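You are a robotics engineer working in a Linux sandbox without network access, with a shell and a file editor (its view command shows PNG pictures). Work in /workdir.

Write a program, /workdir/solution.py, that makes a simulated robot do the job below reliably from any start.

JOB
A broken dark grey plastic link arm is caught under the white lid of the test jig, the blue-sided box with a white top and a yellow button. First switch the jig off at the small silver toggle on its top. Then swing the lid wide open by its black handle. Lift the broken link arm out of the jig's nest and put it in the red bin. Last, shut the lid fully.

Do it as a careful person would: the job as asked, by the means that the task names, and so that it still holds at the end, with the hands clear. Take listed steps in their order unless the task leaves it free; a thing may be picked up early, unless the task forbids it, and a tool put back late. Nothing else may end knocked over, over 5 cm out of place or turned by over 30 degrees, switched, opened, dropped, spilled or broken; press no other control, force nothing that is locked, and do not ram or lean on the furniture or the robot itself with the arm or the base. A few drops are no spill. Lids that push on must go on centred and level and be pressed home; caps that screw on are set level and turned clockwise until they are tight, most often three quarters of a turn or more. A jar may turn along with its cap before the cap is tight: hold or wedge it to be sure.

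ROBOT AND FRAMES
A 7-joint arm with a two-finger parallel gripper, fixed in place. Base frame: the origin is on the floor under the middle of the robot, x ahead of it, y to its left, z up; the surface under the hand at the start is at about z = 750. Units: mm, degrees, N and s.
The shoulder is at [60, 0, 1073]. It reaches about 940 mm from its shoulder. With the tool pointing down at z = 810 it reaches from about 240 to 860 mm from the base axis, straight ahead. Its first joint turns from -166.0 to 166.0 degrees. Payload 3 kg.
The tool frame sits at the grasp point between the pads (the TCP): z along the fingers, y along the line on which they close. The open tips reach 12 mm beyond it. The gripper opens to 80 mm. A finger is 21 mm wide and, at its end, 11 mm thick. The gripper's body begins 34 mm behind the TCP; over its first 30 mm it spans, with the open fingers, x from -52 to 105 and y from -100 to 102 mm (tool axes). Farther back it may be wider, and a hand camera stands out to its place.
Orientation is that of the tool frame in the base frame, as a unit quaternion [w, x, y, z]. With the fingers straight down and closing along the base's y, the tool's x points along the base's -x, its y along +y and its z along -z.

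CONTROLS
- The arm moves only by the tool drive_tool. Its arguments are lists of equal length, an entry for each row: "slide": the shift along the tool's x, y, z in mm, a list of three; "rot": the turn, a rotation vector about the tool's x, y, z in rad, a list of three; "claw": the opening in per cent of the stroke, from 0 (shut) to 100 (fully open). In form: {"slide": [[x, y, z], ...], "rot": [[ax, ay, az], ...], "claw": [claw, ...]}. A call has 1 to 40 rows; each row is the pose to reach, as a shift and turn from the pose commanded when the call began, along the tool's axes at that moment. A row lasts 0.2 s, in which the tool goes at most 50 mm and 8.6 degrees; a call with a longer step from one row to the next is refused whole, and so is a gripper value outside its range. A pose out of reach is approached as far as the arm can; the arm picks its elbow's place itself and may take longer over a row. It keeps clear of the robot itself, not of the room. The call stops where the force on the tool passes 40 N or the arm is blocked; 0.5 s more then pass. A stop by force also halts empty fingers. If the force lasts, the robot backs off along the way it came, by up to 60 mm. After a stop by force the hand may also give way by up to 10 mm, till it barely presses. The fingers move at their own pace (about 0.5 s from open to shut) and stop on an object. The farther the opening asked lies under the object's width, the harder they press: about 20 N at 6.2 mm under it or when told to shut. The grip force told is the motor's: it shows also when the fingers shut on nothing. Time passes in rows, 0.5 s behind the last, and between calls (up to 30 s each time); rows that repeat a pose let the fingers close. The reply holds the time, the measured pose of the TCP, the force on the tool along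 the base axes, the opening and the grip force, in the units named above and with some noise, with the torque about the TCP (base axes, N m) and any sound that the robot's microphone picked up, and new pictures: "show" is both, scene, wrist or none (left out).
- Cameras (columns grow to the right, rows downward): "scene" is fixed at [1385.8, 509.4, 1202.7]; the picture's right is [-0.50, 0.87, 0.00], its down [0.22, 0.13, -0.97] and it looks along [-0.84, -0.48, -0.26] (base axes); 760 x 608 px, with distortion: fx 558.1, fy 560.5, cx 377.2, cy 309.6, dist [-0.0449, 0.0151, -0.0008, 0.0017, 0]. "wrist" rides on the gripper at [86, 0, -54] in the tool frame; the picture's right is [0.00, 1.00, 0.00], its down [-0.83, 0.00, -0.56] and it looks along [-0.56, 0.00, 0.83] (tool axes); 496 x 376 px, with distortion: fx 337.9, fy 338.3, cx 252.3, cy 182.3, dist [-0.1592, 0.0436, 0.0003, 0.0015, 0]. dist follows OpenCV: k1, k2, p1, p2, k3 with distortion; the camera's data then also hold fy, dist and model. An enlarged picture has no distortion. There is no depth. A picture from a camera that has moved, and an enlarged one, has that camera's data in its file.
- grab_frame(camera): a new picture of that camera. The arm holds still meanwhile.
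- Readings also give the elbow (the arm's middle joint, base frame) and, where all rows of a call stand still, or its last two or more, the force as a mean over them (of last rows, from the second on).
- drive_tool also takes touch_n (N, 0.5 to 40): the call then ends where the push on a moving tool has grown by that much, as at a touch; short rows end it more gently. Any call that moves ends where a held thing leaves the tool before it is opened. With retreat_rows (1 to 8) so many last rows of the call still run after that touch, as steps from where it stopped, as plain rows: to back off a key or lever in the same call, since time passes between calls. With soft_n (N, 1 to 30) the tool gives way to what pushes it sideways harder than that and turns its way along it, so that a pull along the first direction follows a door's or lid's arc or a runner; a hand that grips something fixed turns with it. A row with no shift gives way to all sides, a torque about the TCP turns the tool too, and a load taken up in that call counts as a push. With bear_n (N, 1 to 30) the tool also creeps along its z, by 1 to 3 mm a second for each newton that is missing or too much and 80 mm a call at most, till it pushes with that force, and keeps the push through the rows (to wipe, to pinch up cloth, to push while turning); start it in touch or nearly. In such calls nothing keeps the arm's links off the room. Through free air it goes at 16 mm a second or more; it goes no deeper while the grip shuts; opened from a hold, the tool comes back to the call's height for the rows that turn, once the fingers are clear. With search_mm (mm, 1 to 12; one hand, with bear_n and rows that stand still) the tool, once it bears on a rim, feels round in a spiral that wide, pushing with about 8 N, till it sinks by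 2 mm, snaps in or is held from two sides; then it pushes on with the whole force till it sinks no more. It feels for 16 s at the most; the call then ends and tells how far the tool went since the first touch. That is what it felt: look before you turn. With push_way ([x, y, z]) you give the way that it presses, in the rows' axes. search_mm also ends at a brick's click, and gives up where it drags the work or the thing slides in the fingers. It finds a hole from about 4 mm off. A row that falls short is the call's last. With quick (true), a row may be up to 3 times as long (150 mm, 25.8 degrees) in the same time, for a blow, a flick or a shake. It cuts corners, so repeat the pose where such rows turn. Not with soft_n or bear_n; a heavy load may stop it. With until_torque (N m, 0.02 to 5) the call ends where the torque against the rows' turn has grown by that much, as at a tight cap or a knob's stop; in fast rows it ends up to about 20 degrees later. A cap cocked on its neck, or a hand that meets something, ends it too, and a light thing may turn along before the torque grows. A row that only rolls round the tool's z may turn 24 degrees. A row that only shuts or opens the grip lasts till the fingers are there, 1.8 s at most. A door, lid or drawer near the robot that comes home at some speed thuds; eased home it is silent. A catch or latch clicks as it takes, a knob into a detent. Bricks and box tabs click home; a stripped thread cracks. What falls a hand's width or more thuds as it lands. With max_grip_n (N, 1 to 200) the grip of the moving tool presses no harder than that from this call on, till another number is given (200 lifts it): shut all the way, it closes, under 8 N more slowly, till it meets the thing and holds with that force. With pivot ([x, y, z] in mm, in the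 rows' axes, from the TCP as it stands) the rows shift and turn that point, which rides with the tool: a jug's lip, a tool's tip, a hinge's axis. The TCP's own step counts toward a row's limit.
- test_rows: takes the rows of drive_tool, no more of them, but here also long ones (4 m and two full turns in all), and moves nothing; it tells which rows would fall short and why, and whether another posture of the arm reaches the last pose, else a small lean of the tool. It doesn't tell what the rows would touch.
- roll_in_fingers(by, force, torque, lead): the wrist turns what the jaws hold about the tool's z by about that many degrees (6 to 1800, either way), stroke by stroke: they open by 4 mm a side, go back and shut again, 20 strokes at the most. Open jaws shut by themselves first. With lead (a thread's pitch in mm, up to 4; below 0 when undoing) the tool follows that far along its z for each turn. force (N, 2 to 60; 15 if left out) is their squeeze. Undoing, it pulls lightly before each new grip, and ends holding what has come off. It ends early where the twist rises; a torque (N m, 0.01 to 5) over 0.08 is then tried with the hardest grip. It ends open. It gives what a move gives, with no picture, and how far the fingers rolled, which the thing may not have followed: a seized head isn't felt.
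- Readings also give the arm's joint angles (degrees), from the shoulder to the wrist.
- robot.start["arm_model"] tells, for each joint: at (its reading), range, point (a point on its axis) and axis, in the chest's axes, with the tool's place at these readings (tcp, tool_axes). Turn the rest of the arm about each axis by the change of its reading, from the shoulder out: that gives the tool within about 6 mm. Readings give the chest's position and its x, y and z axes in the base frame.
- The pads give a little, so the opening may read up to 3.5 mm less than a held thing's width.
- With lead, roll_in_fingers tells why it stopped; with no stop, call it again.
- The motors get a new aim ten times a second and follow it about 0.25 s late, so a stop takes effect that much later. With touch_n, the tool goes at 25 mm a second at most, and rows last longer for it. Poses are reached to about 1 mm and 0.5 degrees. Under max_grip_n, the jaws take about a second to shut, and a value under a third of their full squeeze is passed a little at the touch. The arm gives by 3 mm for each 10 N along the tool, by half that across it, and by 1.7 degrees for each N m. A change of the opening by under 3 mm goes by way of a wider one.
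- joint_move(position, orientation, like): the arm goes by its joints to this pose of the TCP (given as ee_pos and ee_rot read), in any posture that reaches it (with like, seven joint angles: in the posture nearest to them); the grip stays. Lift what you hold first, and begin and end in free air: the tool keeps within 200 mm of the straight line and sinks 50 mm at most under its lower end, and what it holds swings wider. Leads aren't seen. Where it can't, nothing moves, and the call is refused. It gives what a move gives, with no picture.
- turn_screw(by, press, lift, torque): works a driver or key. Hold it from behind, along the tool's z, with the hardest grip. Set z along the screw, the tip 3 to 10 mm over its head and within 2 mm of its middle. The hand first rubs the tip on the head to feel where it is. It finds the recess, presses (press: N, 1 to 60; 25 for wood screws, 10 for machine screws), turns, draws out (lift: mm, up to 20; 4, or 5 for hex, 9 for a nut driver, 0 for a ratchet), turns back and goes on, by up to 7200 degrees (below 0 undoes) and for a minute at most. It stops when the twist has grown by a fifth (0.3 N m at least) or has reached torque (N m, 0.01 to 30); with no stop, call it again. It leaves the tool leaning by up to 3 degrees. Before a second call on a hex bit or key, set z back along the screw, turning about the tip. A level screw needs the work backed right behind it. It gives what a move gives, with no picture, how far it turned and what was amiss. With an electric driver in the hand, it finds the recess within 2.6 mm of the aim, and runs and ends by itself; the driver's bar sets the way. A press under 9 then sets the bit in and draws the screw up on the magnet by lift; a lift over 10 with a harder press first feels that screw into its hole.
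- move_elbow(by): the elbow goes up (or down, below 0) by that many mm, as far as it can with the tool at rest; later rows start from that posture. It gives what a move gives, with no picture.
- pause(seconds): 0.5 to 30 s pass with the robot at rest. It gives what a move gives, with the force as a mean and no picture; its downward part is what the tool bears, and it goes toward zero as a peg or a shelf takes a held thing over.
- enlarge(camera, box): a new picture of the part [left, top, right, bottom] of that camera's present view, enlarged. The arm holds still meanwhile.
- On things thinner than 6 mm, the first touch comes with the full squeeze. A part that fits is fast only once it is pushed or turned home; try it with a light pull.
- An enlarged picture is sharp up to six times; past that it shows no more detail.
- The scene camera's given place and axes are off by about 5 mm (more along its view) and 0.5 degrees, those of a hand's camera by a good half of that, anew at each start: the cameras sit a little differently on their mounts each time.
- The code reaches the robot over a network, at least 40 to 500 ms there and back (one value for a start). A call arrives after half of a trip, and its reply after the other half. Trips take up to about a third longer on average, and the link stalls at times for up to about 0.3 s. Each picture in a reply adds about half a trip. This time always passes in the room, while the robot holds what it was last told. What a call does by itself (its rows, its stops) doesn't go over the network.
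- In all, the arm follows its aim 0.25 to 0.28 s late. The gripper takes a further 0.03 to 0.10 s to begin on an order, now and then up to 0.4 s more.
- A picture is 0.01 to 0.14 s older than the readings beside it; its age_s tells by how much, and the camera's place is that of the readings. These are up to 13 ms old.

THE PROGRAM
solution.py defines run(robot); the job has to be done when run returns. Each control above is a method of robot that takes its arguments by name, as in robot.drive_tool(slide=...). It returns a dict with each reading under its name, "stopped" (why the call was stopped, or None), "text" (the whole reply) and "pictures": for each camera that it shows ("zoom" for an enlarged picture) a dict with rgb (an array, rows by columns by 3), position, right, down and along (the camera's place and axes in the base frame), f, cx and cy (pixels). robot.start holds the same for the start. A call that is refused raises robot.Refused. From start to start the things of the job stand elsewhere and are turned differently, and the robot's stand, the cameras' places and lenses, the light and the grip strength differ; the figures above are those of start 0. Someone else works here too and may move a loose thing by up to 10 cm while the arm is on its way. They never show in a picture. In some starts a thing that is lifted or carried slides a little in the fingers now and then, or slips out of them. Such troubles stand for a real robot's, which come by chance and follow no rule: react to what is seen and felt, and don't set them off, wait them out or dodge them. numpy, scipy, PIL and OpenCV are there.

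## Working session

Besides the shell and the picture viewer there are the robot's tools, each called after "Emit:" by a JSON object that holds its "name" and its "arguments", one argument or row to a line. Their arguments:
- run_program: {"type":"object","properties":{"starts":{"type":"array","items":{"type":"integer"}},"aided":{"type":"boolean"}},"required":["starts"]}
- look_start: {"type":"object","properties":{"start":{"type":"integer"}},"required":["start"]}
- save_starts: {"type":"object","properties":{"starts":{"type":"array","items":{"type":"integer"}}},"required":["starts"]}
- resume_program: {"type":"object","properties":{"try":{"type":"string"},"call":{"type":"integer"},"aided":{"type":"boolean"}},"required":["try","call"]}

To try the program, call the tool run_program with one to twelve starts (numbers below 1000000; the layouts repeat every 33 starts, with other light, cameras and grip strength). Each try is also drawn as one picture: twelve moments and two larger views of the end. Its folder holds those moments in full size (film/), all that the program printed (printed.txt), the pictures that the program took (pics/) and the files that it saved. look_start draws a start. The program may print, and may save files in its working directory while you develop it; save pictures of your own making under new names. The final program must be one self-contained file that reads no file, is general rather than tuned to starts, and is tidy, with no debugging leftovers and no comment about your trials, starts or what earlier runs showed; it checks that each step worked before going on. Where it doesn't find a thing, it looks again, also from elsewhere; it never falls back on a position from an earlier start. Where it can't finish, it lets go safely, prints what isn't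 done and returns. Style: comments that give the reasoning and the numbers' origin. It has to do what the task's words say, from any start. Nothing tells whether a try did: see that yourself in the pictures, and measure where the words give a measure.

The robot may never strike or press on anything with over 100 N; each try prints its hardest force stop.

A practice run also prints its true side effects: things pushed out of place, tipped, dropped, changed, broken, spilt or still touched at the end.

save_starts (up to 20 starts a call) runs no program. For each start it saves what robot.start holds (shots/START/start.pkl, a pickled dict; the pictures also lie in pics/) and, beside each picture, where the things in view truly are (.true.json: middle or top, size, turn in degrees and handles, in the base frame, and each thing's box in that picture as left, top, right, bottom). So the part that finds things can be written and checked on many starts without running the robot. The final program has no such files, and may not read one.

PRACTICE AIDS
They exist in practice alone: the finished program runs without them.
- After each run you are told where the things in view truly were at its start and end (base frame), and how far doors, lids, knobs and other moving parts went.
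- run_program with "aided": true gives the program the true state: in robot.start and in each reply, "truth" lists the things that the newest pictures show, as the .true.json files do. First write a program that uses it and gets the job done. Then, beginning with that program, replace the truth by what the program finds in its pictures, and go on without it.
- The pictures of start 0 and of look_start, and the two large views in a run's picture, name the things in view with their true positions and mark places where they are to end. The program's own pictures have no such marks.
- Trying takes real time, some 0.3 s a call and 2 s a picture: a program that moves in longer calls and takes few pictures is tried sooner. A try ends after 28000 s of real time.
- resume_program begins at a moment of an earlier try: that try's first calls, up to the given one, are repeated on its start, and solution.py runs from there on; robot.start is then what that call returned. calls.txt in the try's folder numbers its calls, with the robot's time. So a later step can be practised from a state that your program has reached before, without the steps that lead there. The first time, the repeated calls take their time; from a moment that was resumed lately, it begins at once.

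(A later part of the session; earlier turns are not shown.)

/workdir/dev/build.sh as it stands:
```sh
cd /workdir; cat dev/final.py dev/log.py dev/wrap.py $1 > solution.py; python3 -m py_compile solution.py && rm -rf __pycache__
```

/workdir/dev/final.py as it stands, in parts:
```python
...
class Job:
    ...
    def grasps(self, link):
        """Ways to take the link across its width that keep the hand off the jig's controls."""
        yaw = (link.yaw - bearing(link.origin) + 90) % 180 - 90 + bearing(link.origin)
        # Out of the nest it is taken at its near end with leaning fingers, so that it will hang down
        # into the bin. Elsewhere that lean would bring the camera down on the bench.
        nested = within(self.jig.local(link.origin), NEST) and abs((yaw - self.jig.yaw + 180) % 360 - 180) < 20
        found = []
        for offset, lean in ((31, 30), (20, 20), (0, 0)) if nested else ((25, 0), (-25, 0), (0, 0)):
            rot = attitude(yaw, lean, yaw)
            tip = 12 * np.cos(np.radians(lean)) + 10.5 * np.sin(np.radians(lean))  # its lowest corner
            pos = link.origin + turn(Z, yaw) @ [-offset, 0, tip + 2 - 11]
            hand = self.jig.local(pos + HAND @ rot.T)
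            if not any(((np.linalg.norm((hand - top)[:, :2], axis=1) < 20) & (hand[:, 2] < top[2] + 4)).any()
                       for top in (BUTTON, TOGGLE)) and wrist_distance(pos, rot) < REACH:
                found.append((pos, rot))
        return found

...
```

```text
    [('jig0', 11.8, np.float64(11.25), None), ('jig1', 11.8, np.float64(11.25), None), ('jig2', 11.8, np.float64(11.0), None), ('open', 102.4, None, np.float64(103.0)), ('nest', 102.4, None, None), ('shut', -0.0, np.float64(-0.25), None)]
   bin [ -1.    2.1 -62. ] -0.8 [ -0.   -1.1 -62. ] 0.2
   link [-78.9   4.6  12. ] 0.0 None
      low 39.0 mid 68.0      low 55.0 mid 78.0      low 81.0 mid 89.0      low 69.0 mid 85.0      low 85.0 mid 94.0      low 81.0 mid 89.0
runs/008_start5 [-1.2 -0.5  0.5] [('jig0', False), ('jig2', False), ('off', True), ('shut', True)]
    [('jig0', 11.8, np.float64(11.25), None), ('jig1', 11.8, np.float64(11.25), None), ('jig2', 11.8, np.float64(10.75), None), ('open', 102.5, None, np.float64(103.25)), ('nest', 102.5, None, None), ('shut', -0.0, np.float64(-0.25), np.float64(70.75))]
   bin [  6.1  -3.  -62. ] 0.7 [ -0.1  -1.3 -62. ] 0.4
   link [-80.2   4.6  11.5] -1.0 None
      low 34.0 mid 68.0      low 55.0 mid 78.0      low 81.0 mid 89.0      low 62.0 mid 85.0      low 85.0 mid 94.0      low 81.0 mid 89.0
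runs/008_start8 [ 0.1 -0.9  0.7] [('jig0', False), ('jig2', False), ('off', True), ('shut', True)]
    [('jig0', 11.8, np.float64(11.25), None), ('jig1', 11.8, np.float64(11.25), None), ('jig2', 11.8, np.float64(10.75), None), ('open', 99.5, None, np.float64(99.75)), ('nest', 99.5, None, None), ('shut', -0.0, np.float64(-0.5), np.float64(70.0))]
   bin [ -8.7  -5.6 -63. ] 0.1 [  0.4   1.4 -63. ] 0.5
   link [-80.4   4.   11.7] -1.0 None
      low 10.0 mid 41.0      low 25.0 mid 50.0      low 50.0 mid 62.0      low 48.0 mid 60.0      low 71.0 mid 75.0      low 50.0 mid 62.0
```

```bash
cd /workdir; sed -i 's|if nested else ((25, 0), (-25, 0), (0, 0)):|if nested else ((28, 15), (-25, 0), (0, 0), (25, 0)):|; s|and wrist_distance(pos, rot) < REACH:$|and 170 < wrist_distance(pos, rot) < REACH:|' dev/final.py; grep -n "170 <" dev/final.py; sh dev/build.sh
```

```text
757:                       for top in (BUTTON, TOGGLE)) and 170 < wrist_distance(pos, rot) < REACH:
```

Emit:
{"name": "run_program", "arguments": {
  "starts": [0,2,12],
  "aided": true
}}

```text
start 0: the program ran to its end; ended at 163 s after 65 calls; force stops 0; side effects: none; picture: runs/010_start0/film.png
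truly, at the start (base frame, mm): pad tester switch middle [593.0, -628.0, 799.0], turned to 22.0 degrees (shut -22.0, open 22.0); tester lid middle [610.0, -525.0, 814.0], turned to 11.8 degrees (shut 0.0, open 105.0); broken link arm middle [593.0, -520.0, 793.0], turned 0.0 degrees; reject bin middle [821.0, 334.0, 812.0], turned 172.0 degrees
truly, at the end (base frame, mm): pad tester switch middle [582.0, -628.0, 799.0], turned to -22.0 degrees (shut -22.0, open 22.0); tester lid middle [608.0, -525.0, 801.0], turned to -0.0 degrees (shut 0.0, open 105.0); reject bin middle [821.0, 334.0, 813.0], turned 172.0 degrees; test button middle [530.0, -628.0, 794.0], slid to -0.0 (shut 0.0, open 4.0); wide cable end middle [607.0, -734.0, 754.0], turned 141.0 degrees; small cable end middle [644.0, -750.0, 753.0], turned 131.0 degrees; empty pulp tray middle [565.0, -280.0, 801.0], turned -88.0 degrees; wide cable end middle [675.0, -737.0, 754.0], turned 125.0 degrees; loose lead end middle [654.0, -786.0, 754.0]; speed dial middle [828.0, -535.0, 825.0], turned to 0.0 degrees (shut -120.0, open 120.0); small cable end middle [707.0, -755.0, 753.0], turned 115.0 degrees; direction switch middle [833.0, -592.0, 824.0], turned to 22.0 degrees (shut -22.0, open 22.0); wide cable end middle [740.0, -721.0, 754.0], turned 111.0 degrees; loose lead end middle [674.0, -794.0, 754.0]; stop button middle [825.0, -478.0, 819.0], slid to -0.0 (shut 0.0, open 4.0); start button middle [825.0, -432.0, 819.0], slid to -0.0 (shut 0.0, open 4.0)
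truly, parts that move: pad tester switch turns from -22 (shut) to 22 (open) degrees: 22 at the start, -22 to 22 on the way, -22 at the end; tester lid turns from 0 (shut) to 105 (open) degrees: 11.8 at the start, -0 to 100.2 on the way, -0 at the end; check scale tare button slides from 0 (shut) to 2 (open) mm: -0 at the start, -0 to -0 on the way, -0 at the end; swivel collar turns from -90 (shut) to 90 (open) degrees: -0 at the start, -0 to -0 on the way, -0 at the end; speed dial turns from -120 (shut) to 120 (open) degrees: 0 at the start, 0 to 0 on the way, 0 at the end; stop button slides from 0 (shut) to 4 (open) mm: -0 at the start, -0 to -0 on the way, -0 at the end; direction switch turns from -22 (shut) to 22 (open) degrees: 22 at the start, 22 to 22 on the way, 22 at the end; start button slides from 0 (shut) to 4 (open) mm: -0 at the start, -0 to -0 on the way, -0 at the end
raise lay_link_in_bin Slipped() [839. 386. 864.] 112.1
Done: the jig is off, the link is in the red bin and the lid is shut.

start 2: the program ran to its end; ended at 154 s after 64 calls; force stops 0; side effects: none; picture: runs/010_start2/film.png
truly, at the start (base frame, mm): pad tester switch middle [644.0, -578.0, 799.0], turned to 22.0 degrees (shut -22.0, open 22.0); tester lid middle [660.0, -475.0, 814.0], turned to 11.8 degrees (shut 0.0, open 105.0); broken link arm middle [643.0, -470.0, 793.0], turned 0.0 degrees; reject bin middle [895.0, 321.0, 812.0], turned -106.0 degrees; empty pulp tray middle [615.0, -230.0, 801.0], turned -88.0 degrees; check scale tare button middle [549.0, -30.0, 769.0], slid to -0.0 (shut 0.0, open 2.0)
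truly, at the end (base frame, mm): pad tester switch middle [632.0, -578.0, 799.0], turned to -22.0 degrees (shut -22.0, open 22.0); tester lid middle [658.0, -475.0, 801.0], turned to -0.0 degrees (shut 0.0, open 105.0); reject bin middle [895.0, 321.0, 812.0], turned -106.0 degrees; test button middle [580.0, -578.0, 794.0], slid to -0.0 (shut 0.0, open 4.0); wide cable end middle [657.0, -684.0, 754.0], turned 141.0 degrees; small cable end middle [694.0, -700.0, 753.0], turned 131.0 degrees; wide cable end middle [725.0, -687.0, 754.0], turned 125.0 degrees; empty pulp tray middle [615.0, -230.0, 801.0], turned -88.0 degrees; loose lead end middle [704.0, -736.0, 754.0]; speed dial middle [878.0, -485.0, 825.0], turned to 0.0 degrees (shut -120.0, open 120.0); small cable end middle [757.0, -705.0, 753.0], turned 115.0 degrees; wide cable end middle [790.0, -671.0, 754.0], turned 111.0 degrees; direction switch middle [884.0, -542.0, 824.0], turned to 22.0 degrees (shut -22.0, open 22.0); loose lead end middle [724.0, -744.0, 754.0]; stop button middle [875.0, -428.0, 819.0], slid to -0.0 (shut 0.0, open 4.0); emergency stop knob middle [895.0, -608.0, 840.0], slid to 0.0 (shut 0.0, open 8.0)
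truly, parts that move: pad tester switch turns from -22 (shut) to 22 (open) degrees: 22 at the start, -22 to 22 on the way, -22 at the end; tester lid turns from 0 (shut) to 105 (open) degrees: 11.8 at the start, -0 to 95.5 on the way, -0 at the end; check scale tare button slides from 0 (shut) to 2 (open) mm: -0 at the start, -0 to -0 on the way, -0 at the end; swivel collar turns from -90 (shut) to 90 (open) degrees: -0 at the start, -0 to -0 on the way, -0 at the end; test button slides from 0 (shut) to 4 (open) mm: -0 at the start, -0 to -0 on the way, -0 at the end; speed dial turns from -120 (shut) to 120 (open) degrees: 0 at the start, 0 to 0 on the way, 0 at the end; stop button slides from 0 (shut) to 4 (open) mm: -0 at the start, -0 to -0 on the way, -0 at the end; direction switch turns from -22 (shut) to 22 (open) degrees: 22 at the start, 22 to 22 on the way, 22 at the end
Done: the jig is off, the link is in the red bin and the lid is shut.

start 12: the program ran to its end; ended at 157 s after 66 calls; force stops 0; side effects: none; picture: runs/010_start12/film.png
truly, at the start (base frame, mm): pad tester switch middle [594.0, -478.0, 799.0], turned to 22.0 degrees (shut -22.0, open 22.0); tester lid middle [610.0, -375.0, 814.0], turned to 11.8 degrees (shut 0.0, open 105.0); broken link arm middle [593.0, -370.0, 793.0], turned 0.0 degrees; reject bin middle [845.0, 412.0, 812.0], turned -84.0 degrees; test button middle [530.0, -478.0, 794.0], slid to -0.0 (shut 0.0, open 4.0); empty pulp tray middle [565.0, -130.0, 801.0], turned -88.0 degrees
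truly, at the end (base frame, mm): pad tester switch middle [582.0, -478.0, 799.0], turned to -22.0 degrees (shut -22.0, open 22.0); tester lid middle [608.0, -375.0, 801.0], turned to -0.0 degrees (shut 0.0, open 105.0); broken link arm middle [817.0, 429.0, 762.0], turned -123.0 degrees; reject bin middle [845.0, 412.0, 812.0], turned -84.0 degrees; test button middle [530.0, -478.0, 794.0], slid to -0.0 (shut 0.0, open 4.0); wide cable end middle [607.0, -584.0, 754.0], turned 141.0 degrees; small cable end middle [644.0, -600.0, 753.0], turned 131.0 degrees; empty pulp tray middle [565.0, -130.0, 801.0], turned -88.0 degrees; wide cable end middle [675.0, -587.0, 754.0], turned 125.0 degrees; loose lead end middle [655.0, -636.0, 754.0]; speed dial middle [828.0, -385.0, 825.0], turned to 0.0 degrees (shut -120.0, open 120.0); small cable end middle [707.0, -605.0, 753.0], turned 115.0 degrees; wide cable end middle [740.0, -571.0, 754.0], turned 111.0 degrees; direction switch middle [834.0, -442.0, 824.0], turned to 22.0 degrees (shut -22.0, open 22.0); loose lead end middle [674.0, -643.0, 754.0]; stop button middle [825.0, -328.0, 819.0], slid to -0.0 (shut 0.0, open 4.0)
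truly, parts that move: pad tester switch turns from -22 (shut) to 22 (open) degrees: 22 at the start, -22 to 22 on the way, -22 at the end; tester lid turns from 0 (shut) to 105 (open) degrees: 11.8 at the start, -0 to 101.6 on the way, -0 at the end; test button slides from 0 (shut) to 4 (open) mm: -0 at the start, -0 to -0 on the way, -0 at the end; check scale tare button slides from 0 (shut) to 2 (open) mm: -0 at the start, -0 to -0 on the way, -0 at the end; swivel collar turns from -90 (shut) to 90 (open) degrees: -0 at the start, -0 to -0 on the way, -0 at the end; start button slides from 0 (shut) to 4 (open) mm: -0 at the start, -0 to -0 on the way, -0 at the end; lead tester switch turns from -22 (shut) to 22 (open) degrees: -22 at the start, -22 to -22 on the way, -22 at the end; stop button slides from 0 (shut) to 4 (open) mm: -0 at the start, -0 to -0 on the way, -0 at the end
Done: the jig is off, the link is in the red bin and the lid is shut.
```

```bash
cd /workdir; sed -e 's/the force on the tool changed.*/TOUCH/' -e "s/\['out of reach.*/OOR/" runs/010_start0/calls_log.txt | cut -c1-215
```

```text
2.9 survey 11  [372.8, -280.7, 1150.2] F [-0.2, 0.6, -0.4] gap 80.1 0.1 j [-62, -30, 18, 136, 10, 68, -8]  
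  picture 0 survey wrist [('switch', 22.0, '', ''), ('er lid', 11.8, '', ''), ('nk arm', [593.0, -520.0, 793.0], 0.0, 0), ('ct bin', [821.0, 334.0, 812.0], 172.0, 0)]
6.0 survey 10  [479.3, -36.3, 1149.4] F [0.0, 0.7, 0.6] gap 80.1 0.1 j [-42, -33, 31, 136, 18, 70, -15]  
  picture 1 survey wrist [('switch', 22.0, '', ''), ('er lid', 11.8, '', ''), ('nk arm', [593.0, -520.0, 793.0], 0.0, 0), ('ct bin', [821.0, 334.0, 812.0], 172.0, 0)]
8.9 survey 10  [424.2, 210.3, 1150.2] F [-1.0, -0.5, -0.4] gap 80.1 0.0 j [-22, -40, 42, 135, 28, 73, -23]  
  picture 2 survey wrist [('switch', 22.0, '', ''), ('er lid', 11.8, '', ''), ('nk arm', [593.0, -520.0, 793.0], 0.0, 0), ('ct bin', [821.0, 334.0, 812.0], 172.0, 0)]
12.2 confirm_bin 10  [669.9, 270.0, 1073.2] F [-0.9, 0.4, 0.5] gap 80.1 0.1 j [-23, 29, 57, 94, -27, 66, 16]  
  picture 3 confirm_bin wrist [('switch', 22.0, '', ''), ('er lid', 11.8, '', ''), ('nk arm', [593.0, -520.0, 793.0], 0.0, 0), ('ct bin', [821.0, 334.0, 812.0], 172.0, 0)]
  # confirm_bin -> ([819.5, 333.6, 750.0], 171.8) lid 0.0 jig ([671.3, -522.9, 785.0], -3.0) bin None
16.8 measure_jig 17  [513.8, -157.3, 1060.1] F [0.5, -0.2, 0.0] gap 80.1 0.1 j [-65, -15, 44, 132, 12, 59, -52]  
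18.4 measure_jig 0 {'by': 150} [514.0, -157.1, 1060.0] F [-0.9, 0.3, 0.0] gap 80.1 0.1 j [-36, -11, 16, 132, 4, 58, -46]  OOR
22.5 measure_jig 17  [560.7, -528.7, 982.8] F [0.1, -0.3, 0.1] gap 80.1 0.0 j [-45, 49, -2, 56, 1, 87, -4]  
  picture 4 measure_jig wrist [('switch', 22.0, '', ''), ('er lid', 11.8, '', ''), ('nk arm', [593.0, -520.0, 793.0], 0.0, 0), ('ct bin', [821.0, 334.0, 812.0], 172.0, 0)]
26.8 measure_jig 17  [553.8, -567.3, 982.9] F [0.0, 0.9, 0.5] gap 80.1 0.0 j [-48, 48, 3, 59, -13, 78, -64]  
  picture 5 measure_jig wrist [('switch', 22.0, '', ''), ('er lid', 11.8, '', ''), ('nk arm', [593.0, -520.0, 793.0], 0.0, 0), ('ct bin', [821.0, 334.0, 812.0], 172.0, 0)]
31.3 measure_jig 18  [587.5, -562.8, 985.7] F [0.3, 0.8, -0.3] gap 80.1 0.0 j [-52, 39, 10, 79, -27, 52, -116]  
  picture 6 measure_jig wrist [('switch', 22.0, '', ''), ('er lid', 11.8, '', ''), ('nk arm', [593.0, -520.0, 793.0], 0.0, 0), ('ct bin', [821.0, 334.0, 812.0], 172.0, 0)]
  # measure_jig -> None lid 11.5 jig ([669.3, -524.3, 785.1], -0.0) bin ([819.5, 333.6, 750.0], 171.8)
  # survey -> None lid 11.5 jig ([669.3, -524.3, 785.1], -0.0) bin ([819.5, 333.6, 750.0], 171.8)
34.1 switch_off 7  [625.2, -629.7, 860.9] F [0.4, 0.1, 0.2] gap 0.1 15.7 j [-60, 68, 21, 49, -13, 49, -138]  
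37.4 switch_off 13 {'touch_n': 5} [625.1, -629.6, 812.3] F [0.2, -1.0, -0.5] gap 0.1 15.6 j [-59, 74, 21, 46, -14, 47, -139]  
39.7 switch_off 8 {'touch_n': 15} [599.1, -630.2, 815.9] F [0.5, 1.1, -1.0] gap 0.1 15.3 j [-63, 67, 21, 58, -14, 42, -139]  
42.3 switch_off 12 {'touch_n': 6} [592.1, -629.0, 814.7] F [3.0, -0.1, 0.2] gap 0.1 15.8 j [-64, 66, 21, 61, -14, 40, -139] stopped in row 10: TOUCH
43.5 switch_off 2  [599.3, -629.5, 819.1] F [-0.2, 0.7, 0.9] gap 0.1 15.7 j [-63, 67, 21, 58, -14, 42, -139]  
45.1 switch_off 5  [599.8, -628.8, 895.4] F [-0.5, -0.5, -0.3] gap 0.1 15.6 j [-64, 59, 22, 61, -13, 47, -138]  
47.0 switch_off 6  [586.1, -567.8, 986.6] F [-0.1, 0.1, -0.6] gap 79.7 0.1 j [-53, 39, 11, 79, -27, 51, -120]  
  picture 7 switch_off wrist [('switch', -22.0, '', ''), ('er lid', 11.8, '', ''), ('nk arm', [593.0, -520.0, 793.0], 0.0, 0), ('ct bin', [821.0, 334.0, 812.0], 172.0, 0)]
  # switch_off -> None lid 11.5 jig ([669.3, -524.3, 785.1], -0.0) bin ([819.5, 333.6, 750.0], 171.8)
48.9 grip_handle 5  [569.5, -500.6, 899.5] F [0.1, -0.1, 0.1] gap 20.4 0.0 j [-48, 35, 6, 98, -35, 38, -107]  
52.0 grip_handle 12 {'touch_n': 4} [568.8, -517.8, 856.6] F [-1.1, -0.3, 0.5] gap 20.4 0.1 j [-48, 41, 5, 94, -36, 35, -107]  
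53.6 grip_handle 2 {'max_grip_n': 10} [569.9, -517.7, 856.9] F [5.5, -3.1, 0.2] gap 7.9 16.0 j [-48, 41, 5, 94, -36, 35, -107]  
  # grip_handle -> 0.0 lid 11.5 jig ([669.3, -524.3, 785.1], -0.0) bin ([819.5, 333.6, 750.0], 171.8)
61.6 swing 36 {'touch_n': 20} [721.6, -516.2, 905.7] F [1.7, -2.4, 2.4] gap 8.3 11.0 j [-30, 70, -1, 38, -40, 68, -110]  
  # swing -> True lid 100.7 jig ([669.3, -524.3, 785.1], -0.0) bin ([819.5, 333.6, 750.0], 171.8)
63.2 open_lid 2  [721.4, -516.6, 904.8] F [-0.1, 1.4, 0.7] gap 11.9 0.0 j [-30, 70, -1, 38, -40, 67, -110]  
65.0 open_lid 6  [730.3, -485.7, 944.2] F [-0.9, 0.0, 0.3] gap 11.9 0.0 j [-28, 62, -1, 46, -41, 69, -109]  
67.0 look_at_lid 6  [628.7, -488.6, 1007.1] F [-0.2, -0.5, -0.1] gap 80.3 0.1 j [-44, 32, 8, 87, -32, 49, -109]  
  picture 8 look_at_lid wrist [('switch', -22.0, '', ''), ('er lid', 99.3, '', ''), ('nk arm', [593.0, -520.0, 793.0], 0.0, 0), ('ct bin', [821.0, 334.0, 812.0], 172.0, 0)]
  # look_at_lid ->  lid 99.8 jig ([669.3, -524.3, 785.1], -0.0) bin ([819.5, 333.6, 750.0], 171.8)
  # open_lid -> None lid 99.8 jig ([669.3, -524.3, 785.1], -0.0) bin ([819.5, 333.6, 750.0], 171.8)
  picture 9 bin_link wrist [('switch', -22.0, '', ''), ('er lid', 99.3, '', ''), ('nk arm', [593.0, -520.0, 793.0], 0.0, 0), ('ct bin', [821.0, 334.0, 812.0], 172.0, 0)]
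74.0 pick_link 27  [558.8, -519.8, 940.4] F [-0.1, -0.2, 0.3] gap 40.1 0.2 j [-66, 32, 20, 102, 25, 30, -71]  
82.0 pick_link 35 {'touch_n': 4} [558.6, -518.6, 803.2] F [0.5, -0.1, 0.1] gap 40.1 0.0 j [-66, 48, 21, 99, 26, 19, -78]  
83.3 pick_link 2 {'max_grip_n': 200} [558.6, -518.6, 803.3] F [0.0, -1.1, 0.4] gap 18.5 20.3 j [-66, 48, 21, 99, 26, 19, -78]  
  # pick_link -> True lid 99.8 jig ([669.3, -524.3, 785.1], -0.0) bin ([819.5, 333.6, 750.0], 171.8)
85.3 carry_link 7  [558.8, -518.8, 863.4] F [0.7, 0.6, 0.0] gap 18.5 20.1 j [-66, 40, 21, 101, 26, 23, -75]  
87.6 carry_link 8  [383.9, -524.3, 920.0] F [0.1, -1.0, -0.1] gap 18.4 19.5 j [-58, 22, 0, 112, 0, 46, -58]  
92.0 carry_link 19  [384.7, -7.7, 920.0] F [0.8, -0.7, -0.1] gap 18.4 19.6 j [-25, -26, 28, 168, 20, 37, -15]  
99.9 carry_link 36  [379.8, 140.8, 985.3] F [-0.9, -0.7, 0.3] gap 18.4 20.2 j [20, -28, 4, 161, 3, 48, -152]  
  # carry_link -> None lid 99.8 jig ([669.3, -524.3, 785.1], -0.0) bin ([819.5, 333.6, 750.0], 171.8)
104.5 lay_link_in_bin 19  [845.6, 379.1, 984.8] F [0.0, 0.3, 0.6] gap 18.4 19.9 j [18, 54, 10, 62, 23, 32, -173]  
  picture 10 lay_link_in_bin wrist [('switch', -22.0, '', ''), ('er lid', 99.3, '', ''), ('nk arm', [836.0, 397.0, 954.0], 141.0, 66), ('ct bin', [821.0, 334.0, 812.0], 172.0, 0)]
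106.3 lay_link_in_bin 4  [837.4, 386.0, 963.6] F [-0.4, -1.3, -0.8] gap 18.4 20.0 j [22, 58, 4, 54, 16, 43, -164]  
112.1 lay_link_in_bin 33 {'touch_n': 4} [837.7, 385.8, 863.6] F [0.0, -0.9, -0.5] gap 0.1 16.0 j [22, 67, 6, 52, 16, 36, -167] stopped in row 25: the held thing left the tool; the commanded pose is now the measured 
  # raise lay_link_in_bin Slipped()
114.5 search_link 8  [837.7, 385.6, 985.8] F [0.3, 0.2, 0.0] gap 79.7 0.0 j [21, 56, 6, 53, 14, 45, -163]  
116.8 search_link 8  [798.7, 382.1, 1059.2] F [-0.1, 1.5, -0.9] gap 79.7 0.1 j [39, 40, -14, 74, -7, 36, -151]  
  picture 11 search_link wrist [('switch', -22.0, '', ''), ('er lid', 99.3, '', ''), ('nk arm', [827.0, 391.0, 762.0], 170.0, 180), ('ct bin', [821.0, 334.0, 813.0], 172.0, 0)]
120.5 search_link 4  [786.8, 386.5, 978.8] F [0.2, -0.4, 0.7] gap 79.7 0.0 j [39, 43, -14, 80, -10, 26, -148]  
  picture 12 search_link wrist [('switch', -22.0, '', ''), ('er lid', 99.3, '', ''), ('nk arm', [827.0, 391.0, 762.0], 170.0, 180), ('ct bin', [821.0, 334.0, 813.0], 172.0, 0)]
  # search_link -> ([827.5, 391.9, 761.0], -10.0) lid 99.8 jig ([669.3, -524.3, 785.1], -0.0) bin ([822.4, 338.1, 750.0], 172.8)
  # bin_link -> None lid 99.8 jig ([669.3, -524.3, 785.1], -0.0) bin ([822.4, 338.1, 750.0], 172.8)
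126.8 shut_lid 25  [514.7, -146.5, 1060.7] F [-0.4, 0.6, -0.3] gap 79.7 0.0 j [18, -13, -34, 132, -9, 59, -113]  
127.8 shut_lid 0 {'by': 150} [514.7, -146.3, 1060.7] F [-0.1, -0.1, -0.8] gap 79.7 0.0 j [18, -13, -34, 132, -9, 59, -113]  OOR
131.3 look_at_lid 14  [626.9, -490.3, 1006.9] F [0.4, -0.6, -0.1] gap 79.7 0.1 j [-7, 38, -39, 88, 4, 45, -129]  
  picture 13 look_at_lid wrist [('switch', -22.0, '', ''), ('er lid', 99.3, '', ''), ('nk arm', [827.0, 391.0, 762.0], 170.0, 180), ('ct bin', [821.0, 334.0, 813.0], 172.0, 0)]
  # look_at_lid ->  lid 100.0 jig ([669.3, -524.3, 785.1], -0.0) bin ([822.4, 338.1, 750.0], 172.8)
133.4 grip_handle 6  [727.1, -488.5, 940.7] F [0.3, -0.2, -0.1] gap 19.8 0.0 j [-12, 67, -39, 48, -3, 63, -120]  
136.0 grip_handle 12 {'touch_n': 4} [721.2, -507.4, 915.5] F [-0.3, 1.3, 1.5] gap 19.9 0.1 j [-15, 71, -38, 45, -2, 62, -120] stopped in row 10: TOUCH
138.3 grip_handle 2 {'max_grip_n': 10} [721.2, -507.2, 915.8] F [0.5, -0.2, 0.4] gap 7.8 10.1 j [-14, 71, -38, 45, -2, 62, -120]  
139.5 grip_handle 2  [721.2, -507.1, 915.7] F [0.8, -0.6, 0.2] gap 11.8 0.1 j [-14, 71, -38, 45, -2, 62, -120]  
141.0 grip_handle 4 {'touch_n': 4} [720.1, -515.4, 905.4] F [0.7, 0.7, 0.7] gap 11.8 0.1 j [-16, 73, -38, 42, -2, 62, -120]  
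142.2 grip_handle 2  [719.6, -515.5, 905.4] F [1.2, -0.7, -0.3] gap 8.0 15.3 j [-16, 73, -38, 42, -2, 62, -120]  
  # grip_handle -> 0.0 lid 100.0 jig ([669.3, -524.3, 785.1], -0.0) bin ([822.4, 338.1, 750.0], 172.8)
150.7 swing 39 {'touch_n': 20} [563.0, -516.9, 843.5] F [3.0, -1.8, -0.6] gap 7.6 15.1 j [-19, 46, -28, 97, 6, 28, -132]  
  # swing -> True lid 3.9 jig ([669.3, -524.3, 785.1], -0.0) bin ([822.4, 338.1, 750.0], 172.8)
153.8 swing 18 {'touch_n': 6} [560.9, -516.8, 837.2] F [0.8, 0.4, 0.2] gap 7.5 14.9 j [-21, 46, -26, 98, 7, 27, -134] stopped in row 12: TOUCH
  # swing -> False lid 0.5 jig ([669.3, -524.3, 785.1], -0.0) bin ([822.4, 338.1, 750.0], 172.8)
155.2 shut_lid 2  [560.8, -516.8, 837.2] F [0.1, 0.0, 0.2] gap 21.7 0.1 j [-21, 46, -26, 98, 7, 27, -134]  
157.0 shut_lid 6  [559.6, -499.5, 884.7] F [0.8, 0.3, 0.1] gap 21.7 0.1 j [-17, 39, -29, 102, 5, 30, -132]  
162.5 look_at_lid 24  [509.5, -558.8, 971.4] F [0.2, 0.1, 0.3] gap 79.8 0.1 j [-24, 42, -38, 81, 26, 66, -65]  
  picture 14 look_at_lid wrist [('switch', -22.0, '', ''), ('er lid', -0.0, '', ''), ('nk arm', [827.0, 391.0, 762.0], 170.0, 180), ('ct bin', [821.0, 334.0, 813.0], 172.0, 0)]
  # look_at_lid ->  lid -0.2 jig ([669.3, -524.3, 785.1], -0.0) bin ([822.4, 338.1, 750.0], 172.8)
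  # shut_lid -> None lid -0.2 jig ([669.3, -524.3, 785.1], -0.0) bin ([822.4, 338.1, 750.0], 172.8)
```

View /workdir/runs/010_start0/film.png

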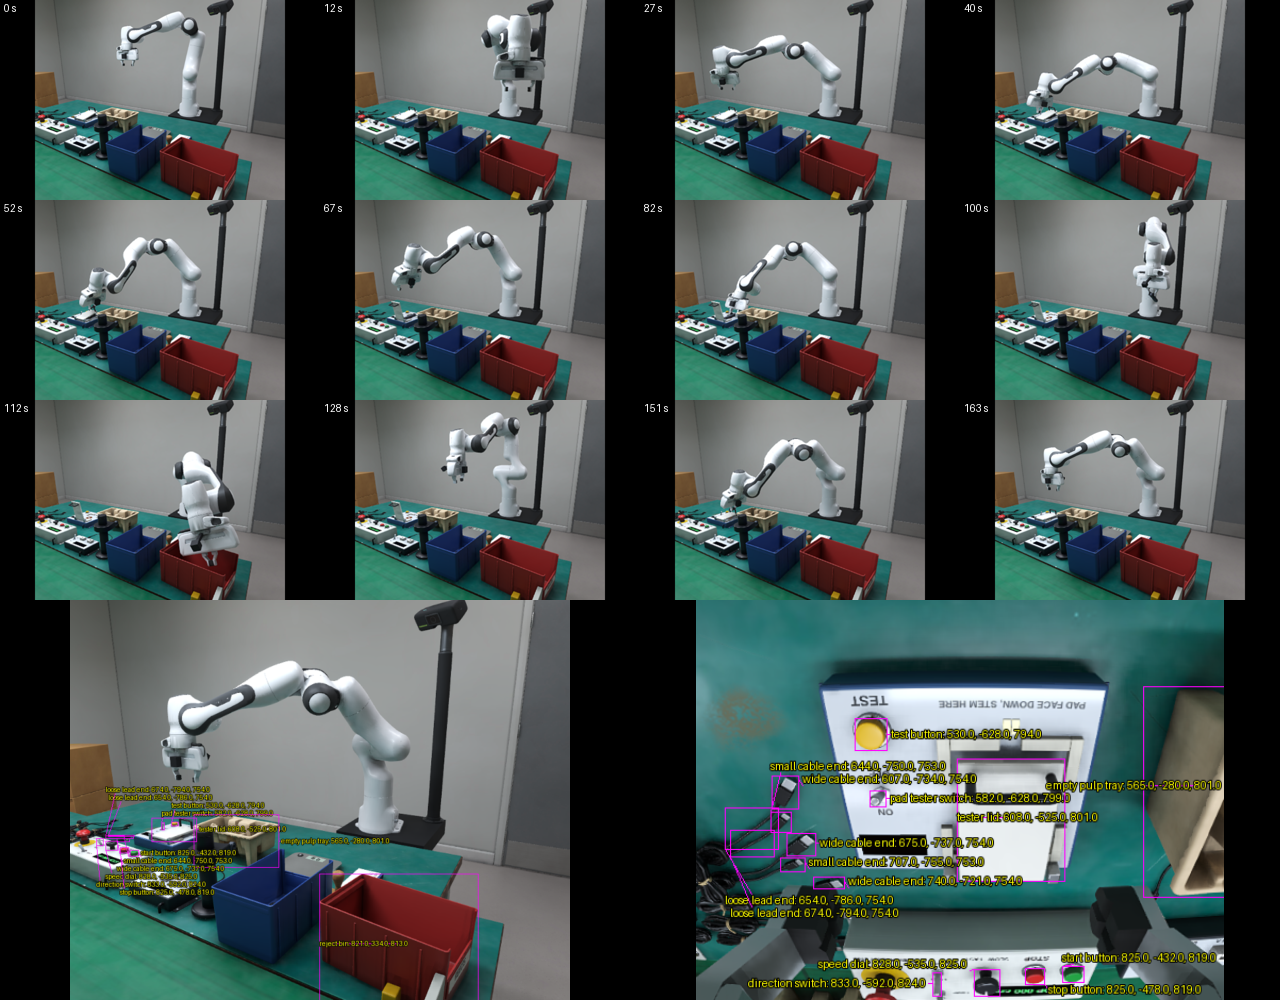

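```bash
cd /workdir && cat -n dev/final.py | sed -n 1,330p
```

```text
     1	"""Switch the test jig off, open its lid, put the broken link arm in the red bin, shut the lid.
     2	
     3	Everything is found with the hand camera, by fitting the known shapes of the jig, the bin and the
     4	link to its pictures. Every step is checked by eye or by feel, and repeated if it did not work.
     5	Units are mm, degrees and N; places are in the base frame unless a comment says otherwise.
     6	"""
     7	import itertools
     8	
     9	import cv2
    10	import numpy as np
    11	from scipy import ndimage, optimize
    12	from scipy.spatial.transform import Rotation
    13	
    14	X, Y, Z = np.eye(3)
    15	
    16	
    17	class Unfinished(Exception):
    18	    """A step cannot be done."""
    19	
    20	
    21	class Slipped(Exception):
    22	    """The link has left the fingers."""
    23	
    24	
    25	# ---------------------------------------------------------------- geometry
    26	
    27	def turn(axis, degrees):
    28	    return Rotation.from_rotvec(np.radians(degrees) * np.asarray(axis, float)).as_matrix()
    29	
    30	
    31	def angle_between(rot_a, rot_b):
    32	    return np.degrees(Rotation.from_matrix(rot_a.T @ rot_b).magnitude())
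    33	
    34	
    35	def heading(vector):
    36	    return np.degrees(np.arctan2(vector[1], vector[0]))
    37	
    38	
    39	def box_points(xs, ys, zs, spacing=1000.0):
    40	    """A grid that fills a box; without a spacing, just its corners."""
    41	    axes = [np.linspace(low, high, int((high - low) / spacing) + 2) for low, high in (xs, ys, zs)]
    42	    return np.unique(list(itertools.product(*axes)), axis=0)
    43	
    44	
    45	def within(points, area):
    46	    (x0, x1), (y0, y1) = area
    47	    return (x0 < points[..., 0]) & (points[..., 0] < x1) & (y0 < points[..., 1]) & (points[..., 1] < y1)
    48	
    49	
    50	class Frame:
    51	    """The place of an upright thing. Calling it takes the thing's own points to the base frame."""
    52	
    53	    def __init__(self, origin, yaw):
    54	        self.origin, self.yaw, self.axes = np.array(origin, float), yaw, turn(Z, yaw)
    55	
    56	    def __call__(self, points):
    57	        return self.origin + np.asarray(points, float) @ self.axes.T
    58	
    59	    def local(self, points):
    60	        return (points - self.origin) @ self.axes
    61	
    62	
    63	# ---------------------------------------------------------------- the robot and the things
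    64	
    65	# From the robot's description.
    66	BENCH_Z = 750.0
    67	SHOULDER = np.array([60.0, 0.0, 1073.0])
    68	DOWN = np.diag([-1.0, 1.0, -1.0])  # fingers straight down, camera on the robot's side
    69	EYE, GAZE = np.array([86.0, 0.0, -54.0]), np.array([-0.562, 0.0, 0.827])  # hand camera, tool axes
    70	HAND = np.vstack([  # points on the hand's outline, tool axes
    71	    box_points((-11, 11), (-42, 42), (-34, 12), 14),  # fingers, half open
    72	    box_points((-25, 25), (-102, 102), (-34, -34), 12),  # palm
    73	    box_points((-32, 32), (-102, 102), (-100, -100), 30),  # back of the body
    74	    box_points((-53, -30), (-15, 15), (-86, -50), 30),  # block opposite the camera
    75	    box_points((74, 108), (-14, 14), (-86, -52), 16),  # camera
    76	    box_points((30, 74), (0, 0), (-78, -78), 12)])  # its bracket
    77	REACH = 716.0  # of wrist_distance; the arm is stretched straight at 724
    78	
    79	# The jig, as measured on it. The origin is on its white top under the middle of the hinge;
    80	# x runs from the handle to the hinge and y along the hinge, away from the controls.
    81	PLATE_Z = BENCH_Z + 35.0
    82	PLATE = (-170, 5), (-135, 65)
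    83	DISPLAY = (-38, -13), (-130, -69)  # black, with READY in yellow while the jig is on
    84	NEST = (-135, 25), (-55, 55)  # takes in the lid and all else that stands up round the nest
    85	BUTTON, TOGGLE = np.array([-140.0, -103.0, 13.0]), np.array([-82.0, -103.0, 27.0])  # their tops
    86	HINGE = np.array([0.0, 0.0, 15.0])
    87	HANDLE = np.array([-108.7, 0.0, 31.4])  # middle of the 8 mm bar, from the hinge, lid shut
    88	LID_LIP = np.array([-114.0, 0.0, 5.0])  # outer front edge of the 10 mm lid, likewise
    89	
    90	LINK = box_points((-48, 48), (-9.5, 9.5), (-8, 8))  # 96 x 19 x 16 mm
    91	
    92	# The bin is 150 x 235 x 125 mm with a low front wall. Its outline is that of four convex parts.
    93	# The foot is taken smaller, since the glossy walls mirror the bench there and do not look red.
    94	BIN_HEIGHT = 125.0
    95	BIN_FLOOR = (-71, 71), (-113, 113)
    96	BIN_PARTS = [np.vstack([box_points((-68, 68), (-109, 109), (0, 0)), box_points(xs, ys, (top, top))])
    97	             for xs, ys, top in (((-70, 70), (-115, 112), 66),)]
    98	BIN_PARTS += [np.vstack([box_points(xs, ys, (0, 0)) * 0.925, box_points(xs, ys, (BIN_HEIGHT, BIN_HEIGHT))])
    99	              for xs, ys in (((-74, 74), (112, 116)), ((-74, -70), (-119, 116)), ((70, 74), (-119, 116)))]
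   100	
   101	
   102	def bearing(point):
   103	    return heading(point - SHOULDER)
   104	
   105	
   106	def around(azimuth, radius, z):
   107	    """A point given by its bearing and distance from the shoulder's axis."""
   108	    return SHOULDER * [1, 1, 0] + turn(Z, azimuth) @ [radius, 0, z]
   109	
   110	
   111	def attitude(yaw, lean=0.0, toward=0.0):
   112	    """The hand turned by yaw about the vertical, its fingers then leant toward a heading."""
   113	    return turn(turn(Z, toward) @ Y, -lean) @ turn(Z, yaw) @ DOWN
   114	
   115	
   116	def yaw_and_tilt(pos, rot):
   117	    """Splits an attitude up again, with the yaw unwrapped into the span of the last joint."""
   118	    axis = np.cross(-Z, rot[:, 2])
   119	    tilt = axis / max(np.linalg.norm(axis), 1e-9) * np.arccos(np.clip(-rot[2, 2], -1, 1))
   120	    yaw = heading(-(Rotation.from_rotvec(-tilt).as_matrix() @ rot)[:, 0])
   121	    return (yaw - bearing(pos) + 135.0) % 360.0 - 135.0 + bearing(pos), tilt
   122	
   123	
   124	def wrist_distance(pos, rot):
   125	    """From shoulder to wrist centre, which the arm model puts 207 mm behind the TCP and 88 aside."""
   126	    to_shoulder = SHOULDER - (pos - 207.0 * rot[:, 2])
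   127	    along = to_shoulder @ rot[:, 2]
   128	    return np.hypot(along, np.sqrt((to_shoulder ** 2).sum(-1) - along ** 2) - 88.0)
   129	
   130	
   131	def view_pose(target, rot, distance):
   132	    return target - rot @ (EYE + distance * GAZE), rot
   133	
   134	
   135	def release_pose(bin_, link):
   136	    """The pose that holds the link (points in tool axes) lowest in the bin, 10 mm clear of the walls.
   137	
   138	    The hand is wider than the bin and the bin is far off, so the fingers lean outward, and the
   139	    camera, which that lean lifts only on the outer side, is turned to there.
   140	    """
   141	    outward, spots = bearing(bin_.origin), box_points((-60, 60), (-100, 100), (0, 0), 10.5)
   142	    mouth = np.array([61, 94])  # half the opening, less the lip at the back and the clearance
   143	    lowest, best = np.inf, None
   144	    for spin, lean, aside in itertools.product(range(110, 186, 15), (10, 20, 30, 40), (-30, 0, 30)):
   145	        rot = attitude(outward + spin, lean, outward + aside)
   146	        hand, held = HAND @ rot.T @ bin_.axes, link @ rot.T @ bin_.axes
   147	        places = spots[(np.abs(spots[:, None, :2] + held[:, :2]) < mouth - 5).all((1, 2))]
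   148	        inside = (np.abs(places[:, None, :2] + hand[:, :2]) < mouth).all(2)
   149	        height = (np.where(inside, 10, BIN_HEIGHT + 10) - hand[:, 2]).max(1, initial=0)
   150	        height = np.maximum(height, 7 - held[:, 2].min())  # 3 mm over the 4 mm floor
   151	        pos = bin_(places) + np.outer(height, Z)
   152	        level = np.where(wrist_distance(pos, rot) < REACH - 10, height + held[:, 2].mean(), np.inf)
   153	        if level.min(initial=np.inf) < lowest:
   154	            lowest, best = level.min(), (pos[level.argmin()], rot)
   155	    if best is None:
   156	        raise Unfinished("the red bin is out of reach")
   157	    return best
   158	
   159	
   160	# ---------------------------------------------------------------- seeing
   161	
   162	class View:
   163	    """A picture of the hand camera. mount corrects its seat: a shift and a turn in its own axes."""
   164	
   165	    def __init__(self, picture, gap, mount):
   166	        self.rgb = picture["rgb"].astype(np.float32)
   167	        self.white = self.rgb.min(2)  # high only on what is both bright and colourless
   168	        r, g, b = np.moveaxis(self.rgb, 2, 0)
   169	        self.yellow = (b < 0.6 * g) & (g > 0.62 * r) & (g < 1.15 * r) & (r > 70)
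   170	        self.red = (r > 1.25 * np.maximum(g, b) + 3) & (g - b < 0.2 * (r - b))  # not brown or orange
   171	        self.focus = np.array([picture["f"], picture["fy"]])
   172	        self.middle = np.array([picture["cx"], picture["cy"]])
   173	        self.dist = np.array(picture["dist"], float)
   174	        self.given = np.array(picture["position"]), np.array([picture[k] for k in ("right", "down", "along")])
   175	        self.remount(mount)
   176	        # The fingers, and what is between them unless they are wide open, hide part of the picture.
   177	        self.clear = np.ones(self.white.shape, np.uint8)
   178	        inner = gap / 2 - 4 if gap > 70 else 0
   179	        finger = np.vstack([box_points((-14, 14), (inner, gap / 2 + 15), (16, 16)),
   180	                            box_points((-16, 16), (inner, gap / 2 + 34), (-25, -25))])
   181	        for side in (-1, 1):
   182	            corners = self.lens((finger * [1, side, 1] - EYE) @ np.array([Y, np.cross(GAZE, Y), GAZE]).T)
   183	            cv2.fillConvexPoly(self.clear, cv2.convexHull(corners.astype(np.int32)), 0)
   184	
   185	    def remount(self, mount):
   186	        place, axes = self.given
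   187	        self.place, self.axes = place + mount[:3] @ axes, turn(mount[3:], 1.0) @ axes
   188	
   189	    def lens(self, local):
   190	        x, y = np.moveaxis(local[..., :2] / np.maximum(local[..., 2:], 1e-3), -1, 0)
   191	        k1, k2, p1, p2, k3 = self.dist
   192	        r = np.minimum(x * x + y * y, 1.2)  # past the corners the polynomial may fold back
   193	        gain = 1 + k1 * r + k2 * r ** 2 + k3 * r ** 3
   194	        bent = [x * gain + 2 * p1 * x * y + p2 * (r + 2 * x * x), y * gain + p1 * (r + 2 * y * y) + 2 * p2 * x * y]
   195	        return np.stack(bent, -1) * self.focus + self.middle
   196	
   197	    def pixels(self, points):
   198	        return self.lens((points - self.place) @ self.axes.T)
   199	
   200	    def rays(self, pixels):
   201	        """The pixels' directions in the camera's axes, scaled to a depth of 1."""
   202	        matrix = np.vstack([np.c_[np.diag(self.focus), self.middle], Z])
   203	        flat = cv2.undistortPoints(np.array(pixels, float).reshape(-1, 1, 2), matrix, self.dist)[:, 0]
   204	        return np.c_[flat, np.ones(len(flat))]
   205	
   206	    def at_height(self, pixels, z):
   207	        rays = self.rays(pixels) @ self.axes
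   208	        return self.place + rays * (z - self.place[2]) / rays[:, 2:]
   209	
   210	    def sample(self, image, points):
   211	        """The image's values where these points show; NaN where they do not."""
   212	        where = np.moveaxis(self.pixels(points)[..., ::-1], -1, 0)
   213	        return ndimage.map_coordinates(np.where(self.clear, image, np.nan), where, order=1, cval=np.nan)
   214	
   215	
   216	def spot_jig(view):
   217	    """Tries every yellow blob as the button, and turns the top's light and dark pattern round it."""
   218	    grid = box_points((-185, 20), (-150, 80), (0, 0), 5.0)
   219	    grid = grid[~within(grid, NEST)]
   220	    light = within(grid, PLATE) & ~within(grid, DISPLAY) & (np.linalg.norm((grid - BUTTON)[:, :2], axis=1) > 12)
   221	    _, _, stats, middles = cv2.connectedComponentsWithStats(view.yellow.astype(np.uint8))
   222	    best, found = 0.6, None  # the jig correlates by about 0.8, other things by 0.4 at most
   223	    for middle in middles[1:][stats[1:, cv2.CC_STAT_AREA] >= 25]:
   224	        button = view.at_height(middle, PLATE_Z + BUTTON[2])[0]
   225	        frames = [Frame(button - turn(Z, yaw) @ BUTTON, yaw) for yaw in range(-180, 180, 3)]
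   226	        for frame, seen in zip(frames, view.sample(view.white, np.array([f(grid) for f in frames]))):
   227	            shown = np.isfinite(seen)
   228	            score = np.corrcoef(seen[shown], light[shown])[0, 1] if shown.mean() > 0.7 else 0.0
   229	            if score > best:
   230	                best, found = score, frame
   231	    return found
   232	
   233	
   234	def jig_edges():
   235	    """Points on the edges of the white top and of the display, and their normals from light to dark."""
   236	    points, normals = [], []
   237	    for ((x0, x1), (y0, y1)), sign in ((PLATE, 1), (DISPLAY, -1)):
   238	        xs, ys = (x0 + 4, x1 - 4), (y0 + 4, y1 - 4)
   239	        for side, normal in ((((x0, x0), ys), -X), (((x1, x1), ys), X), ((xs, (y0, y0)), -Y), ((xs, (y1, y1)), Y)):
   240	            line = box_points(*side, (0, 0), 4.0)
   241	            line = line[~within(line, NEST)]
   242	            points += list(line)
   243	            normals += [sign * normal] * len(line)
   244	    return np.array(points), np.array(normals)
   245	
   246	
   247	def find_edges(view, jig, points, normals, reach):
   248	    """Which of the edge points show within reach of where they should, and at which pixels."""
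   249	    steps = np.arange(-reach - 1, reach + 1.01, 0.2)
   250	    profile = view.sample(view.white, jig(points[:, None] + steps[:, None] * normals[:, None]))
   251	    fall, steps = np.nan_to_num(profile[:, :-10] - profile[:, 10:]), steps[5:-5]  # over 2 mm
   252	    peak = fall.max(1)
   253	    weight = (np.abs(steps - steps[fall.argmax(1), None]) < 1.5) * np.maximum(fall - 0.6 * peak[:, None], 0) + 1e-9
   254	    offset = weight @ steps / weight.sum(1)
   255	    shown = np.isfinite(profile).all(1) & (peak > 0.2 * np.nan_to_num(profile).max())
   256	    return shown, view.pixels(jig(points + offset[:, None] * normals)[shown])
   257	
   258	
   259	def fit_jig(views, jig):
   260	    """Fits the jig's place and the camera's seat together; returns both, or None if they fit badly.
   261	
   262	    The camera is off by more than the handle allows. That error turns with the hand and the jig
   263	    does not, so pictures from several sides tell the two apart.
   264	    """
   265	    points, normals = jig_edges()
   266	    spread = np.array([1, 3, 3, 6, 0.3, 0.3, 0.3])  # of the top's height and, as stated, of the seat
   267	
   268	    def place(state):
   269	        for view in views:
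   270	            view.remount(state[4:])
   271	        return Frame(state[:3], state[3])
   272	
   273	    def misfit(state):
   274	        frame = place(state)
   275	        return np.concatenate([((frame.local(view.at_height(pixels, state[2])) - points[shown]) * normals[shown]).sum(1)
   276	                               for view, (shown, pixels) in zip(views, marks)])
   277	
   278	    def cost(state):
   279	        soft = 0.15 * reach  # larger misfits are other edges, and count less
   280	        return np.r_[soft * np.arcsinh(misfit(state) / soft) / 1.5, np.r_[state[2] - PLATE_Z, state[4:]] / spread]
   281	
   282	    state = np.r_[jig.origin, jig.yaw, np.zeros(6)]
   283	    for reach in (12.0, 5.0, 2.0):
   284	        marks = [find_edges(view, place(state), points, normals, reach) for view in views]
   285	        if min(shown.mean() for shown, _ in marks) < 0.3:
   286	            return None
   287	        state = optimize.least_squares(cost, state).x
   288	    if (np.abs(misfit(state)) < 0.7).sum() < 0.6 * len(points) * len(views):
   289	        return None
   290	    return place(state), state[4:]
   291	
   292	
   293	def display_is_dark(view, jig):
   294	    """READY covers a good tenth of the display; the lettering is all that is bright in red there."""
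   295	    (x0, x1), (y0, y1) = DISPLAY
   296	    inside = view.sample(view.rgb[..., 0], jig(box_points((x0 + 4, x1 - 4), (y0 + 4, y1 - 4), (0, 0), 1.0)))
   297	    return np.isfinite(inside).all() and (inside > 0.45 * top_colour(view, jig)[0]).mean() < 0.02
   298	
   299	
   300	def top_colour(view, jig):
   301	    """The colour of the jig's white top, which gives the camera's colour cast."""
   302	    points = jig(box_points((-120, -50), (-130, -65), (0, 0), 8.0))
   303	    return np.array([np.nanmedian(view.sample(view.rgb[..., k], points)) for k in range(3)])
   304	
   305	
   306	def lid_angle(view, jig, upright):
   307	    """The lid's angle, or None if it does not show.
   308	
   309	    A low lid is measured by its handle, a black stripe on white. The handle of an upright one has
   310	    a dark background, so there the lid's white end is used, with the dark gap and handle beside it.
   311	    """
   312	    angles = np.arange(60, 112, 0.25) if upright else np.arange(-6, 70, 0.25)
   313	    swings = np.array([turn(Y, angle) for angle in angles])
   314	
   315	    def line(point):
   316	        return jig(HINGE + (swings @ point)[:, None] + np.outer(np.arange(-22, 23, 4), Y))
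   317	
   318	    def shade(points):
   319	        return np.log(view.sample(view.white, points) + 20).mean(1)
   320	
   321	    bar = line(HANDLE)
   322	    if upright:
   323	        end, inner, outer, gap = (shade(line(LID_LIP + offset * Z)) for offset in (-4, -0.7, 0.7, 5))
   324	        score = 0.5 * (end - np.maximum(gap, shade(bar))) + inner - outer
   325	    else:
   326	        aside = np.cross(bar - view.place, jig.axes[:, 1])
   327	        aside /= np.linalg.norm(aside, axis=2, keepdims=True)
   328	        across = [shade(bar + offset * aside) for offset in (-5.5, -3, -1.5, 0, 1.5, 3, 5.5)]
   329	        score = np.minimum(across[0], across[-1]) - np.mean(across[1:-1], 0)
   330	    score = np.nan_to_num(score)
```

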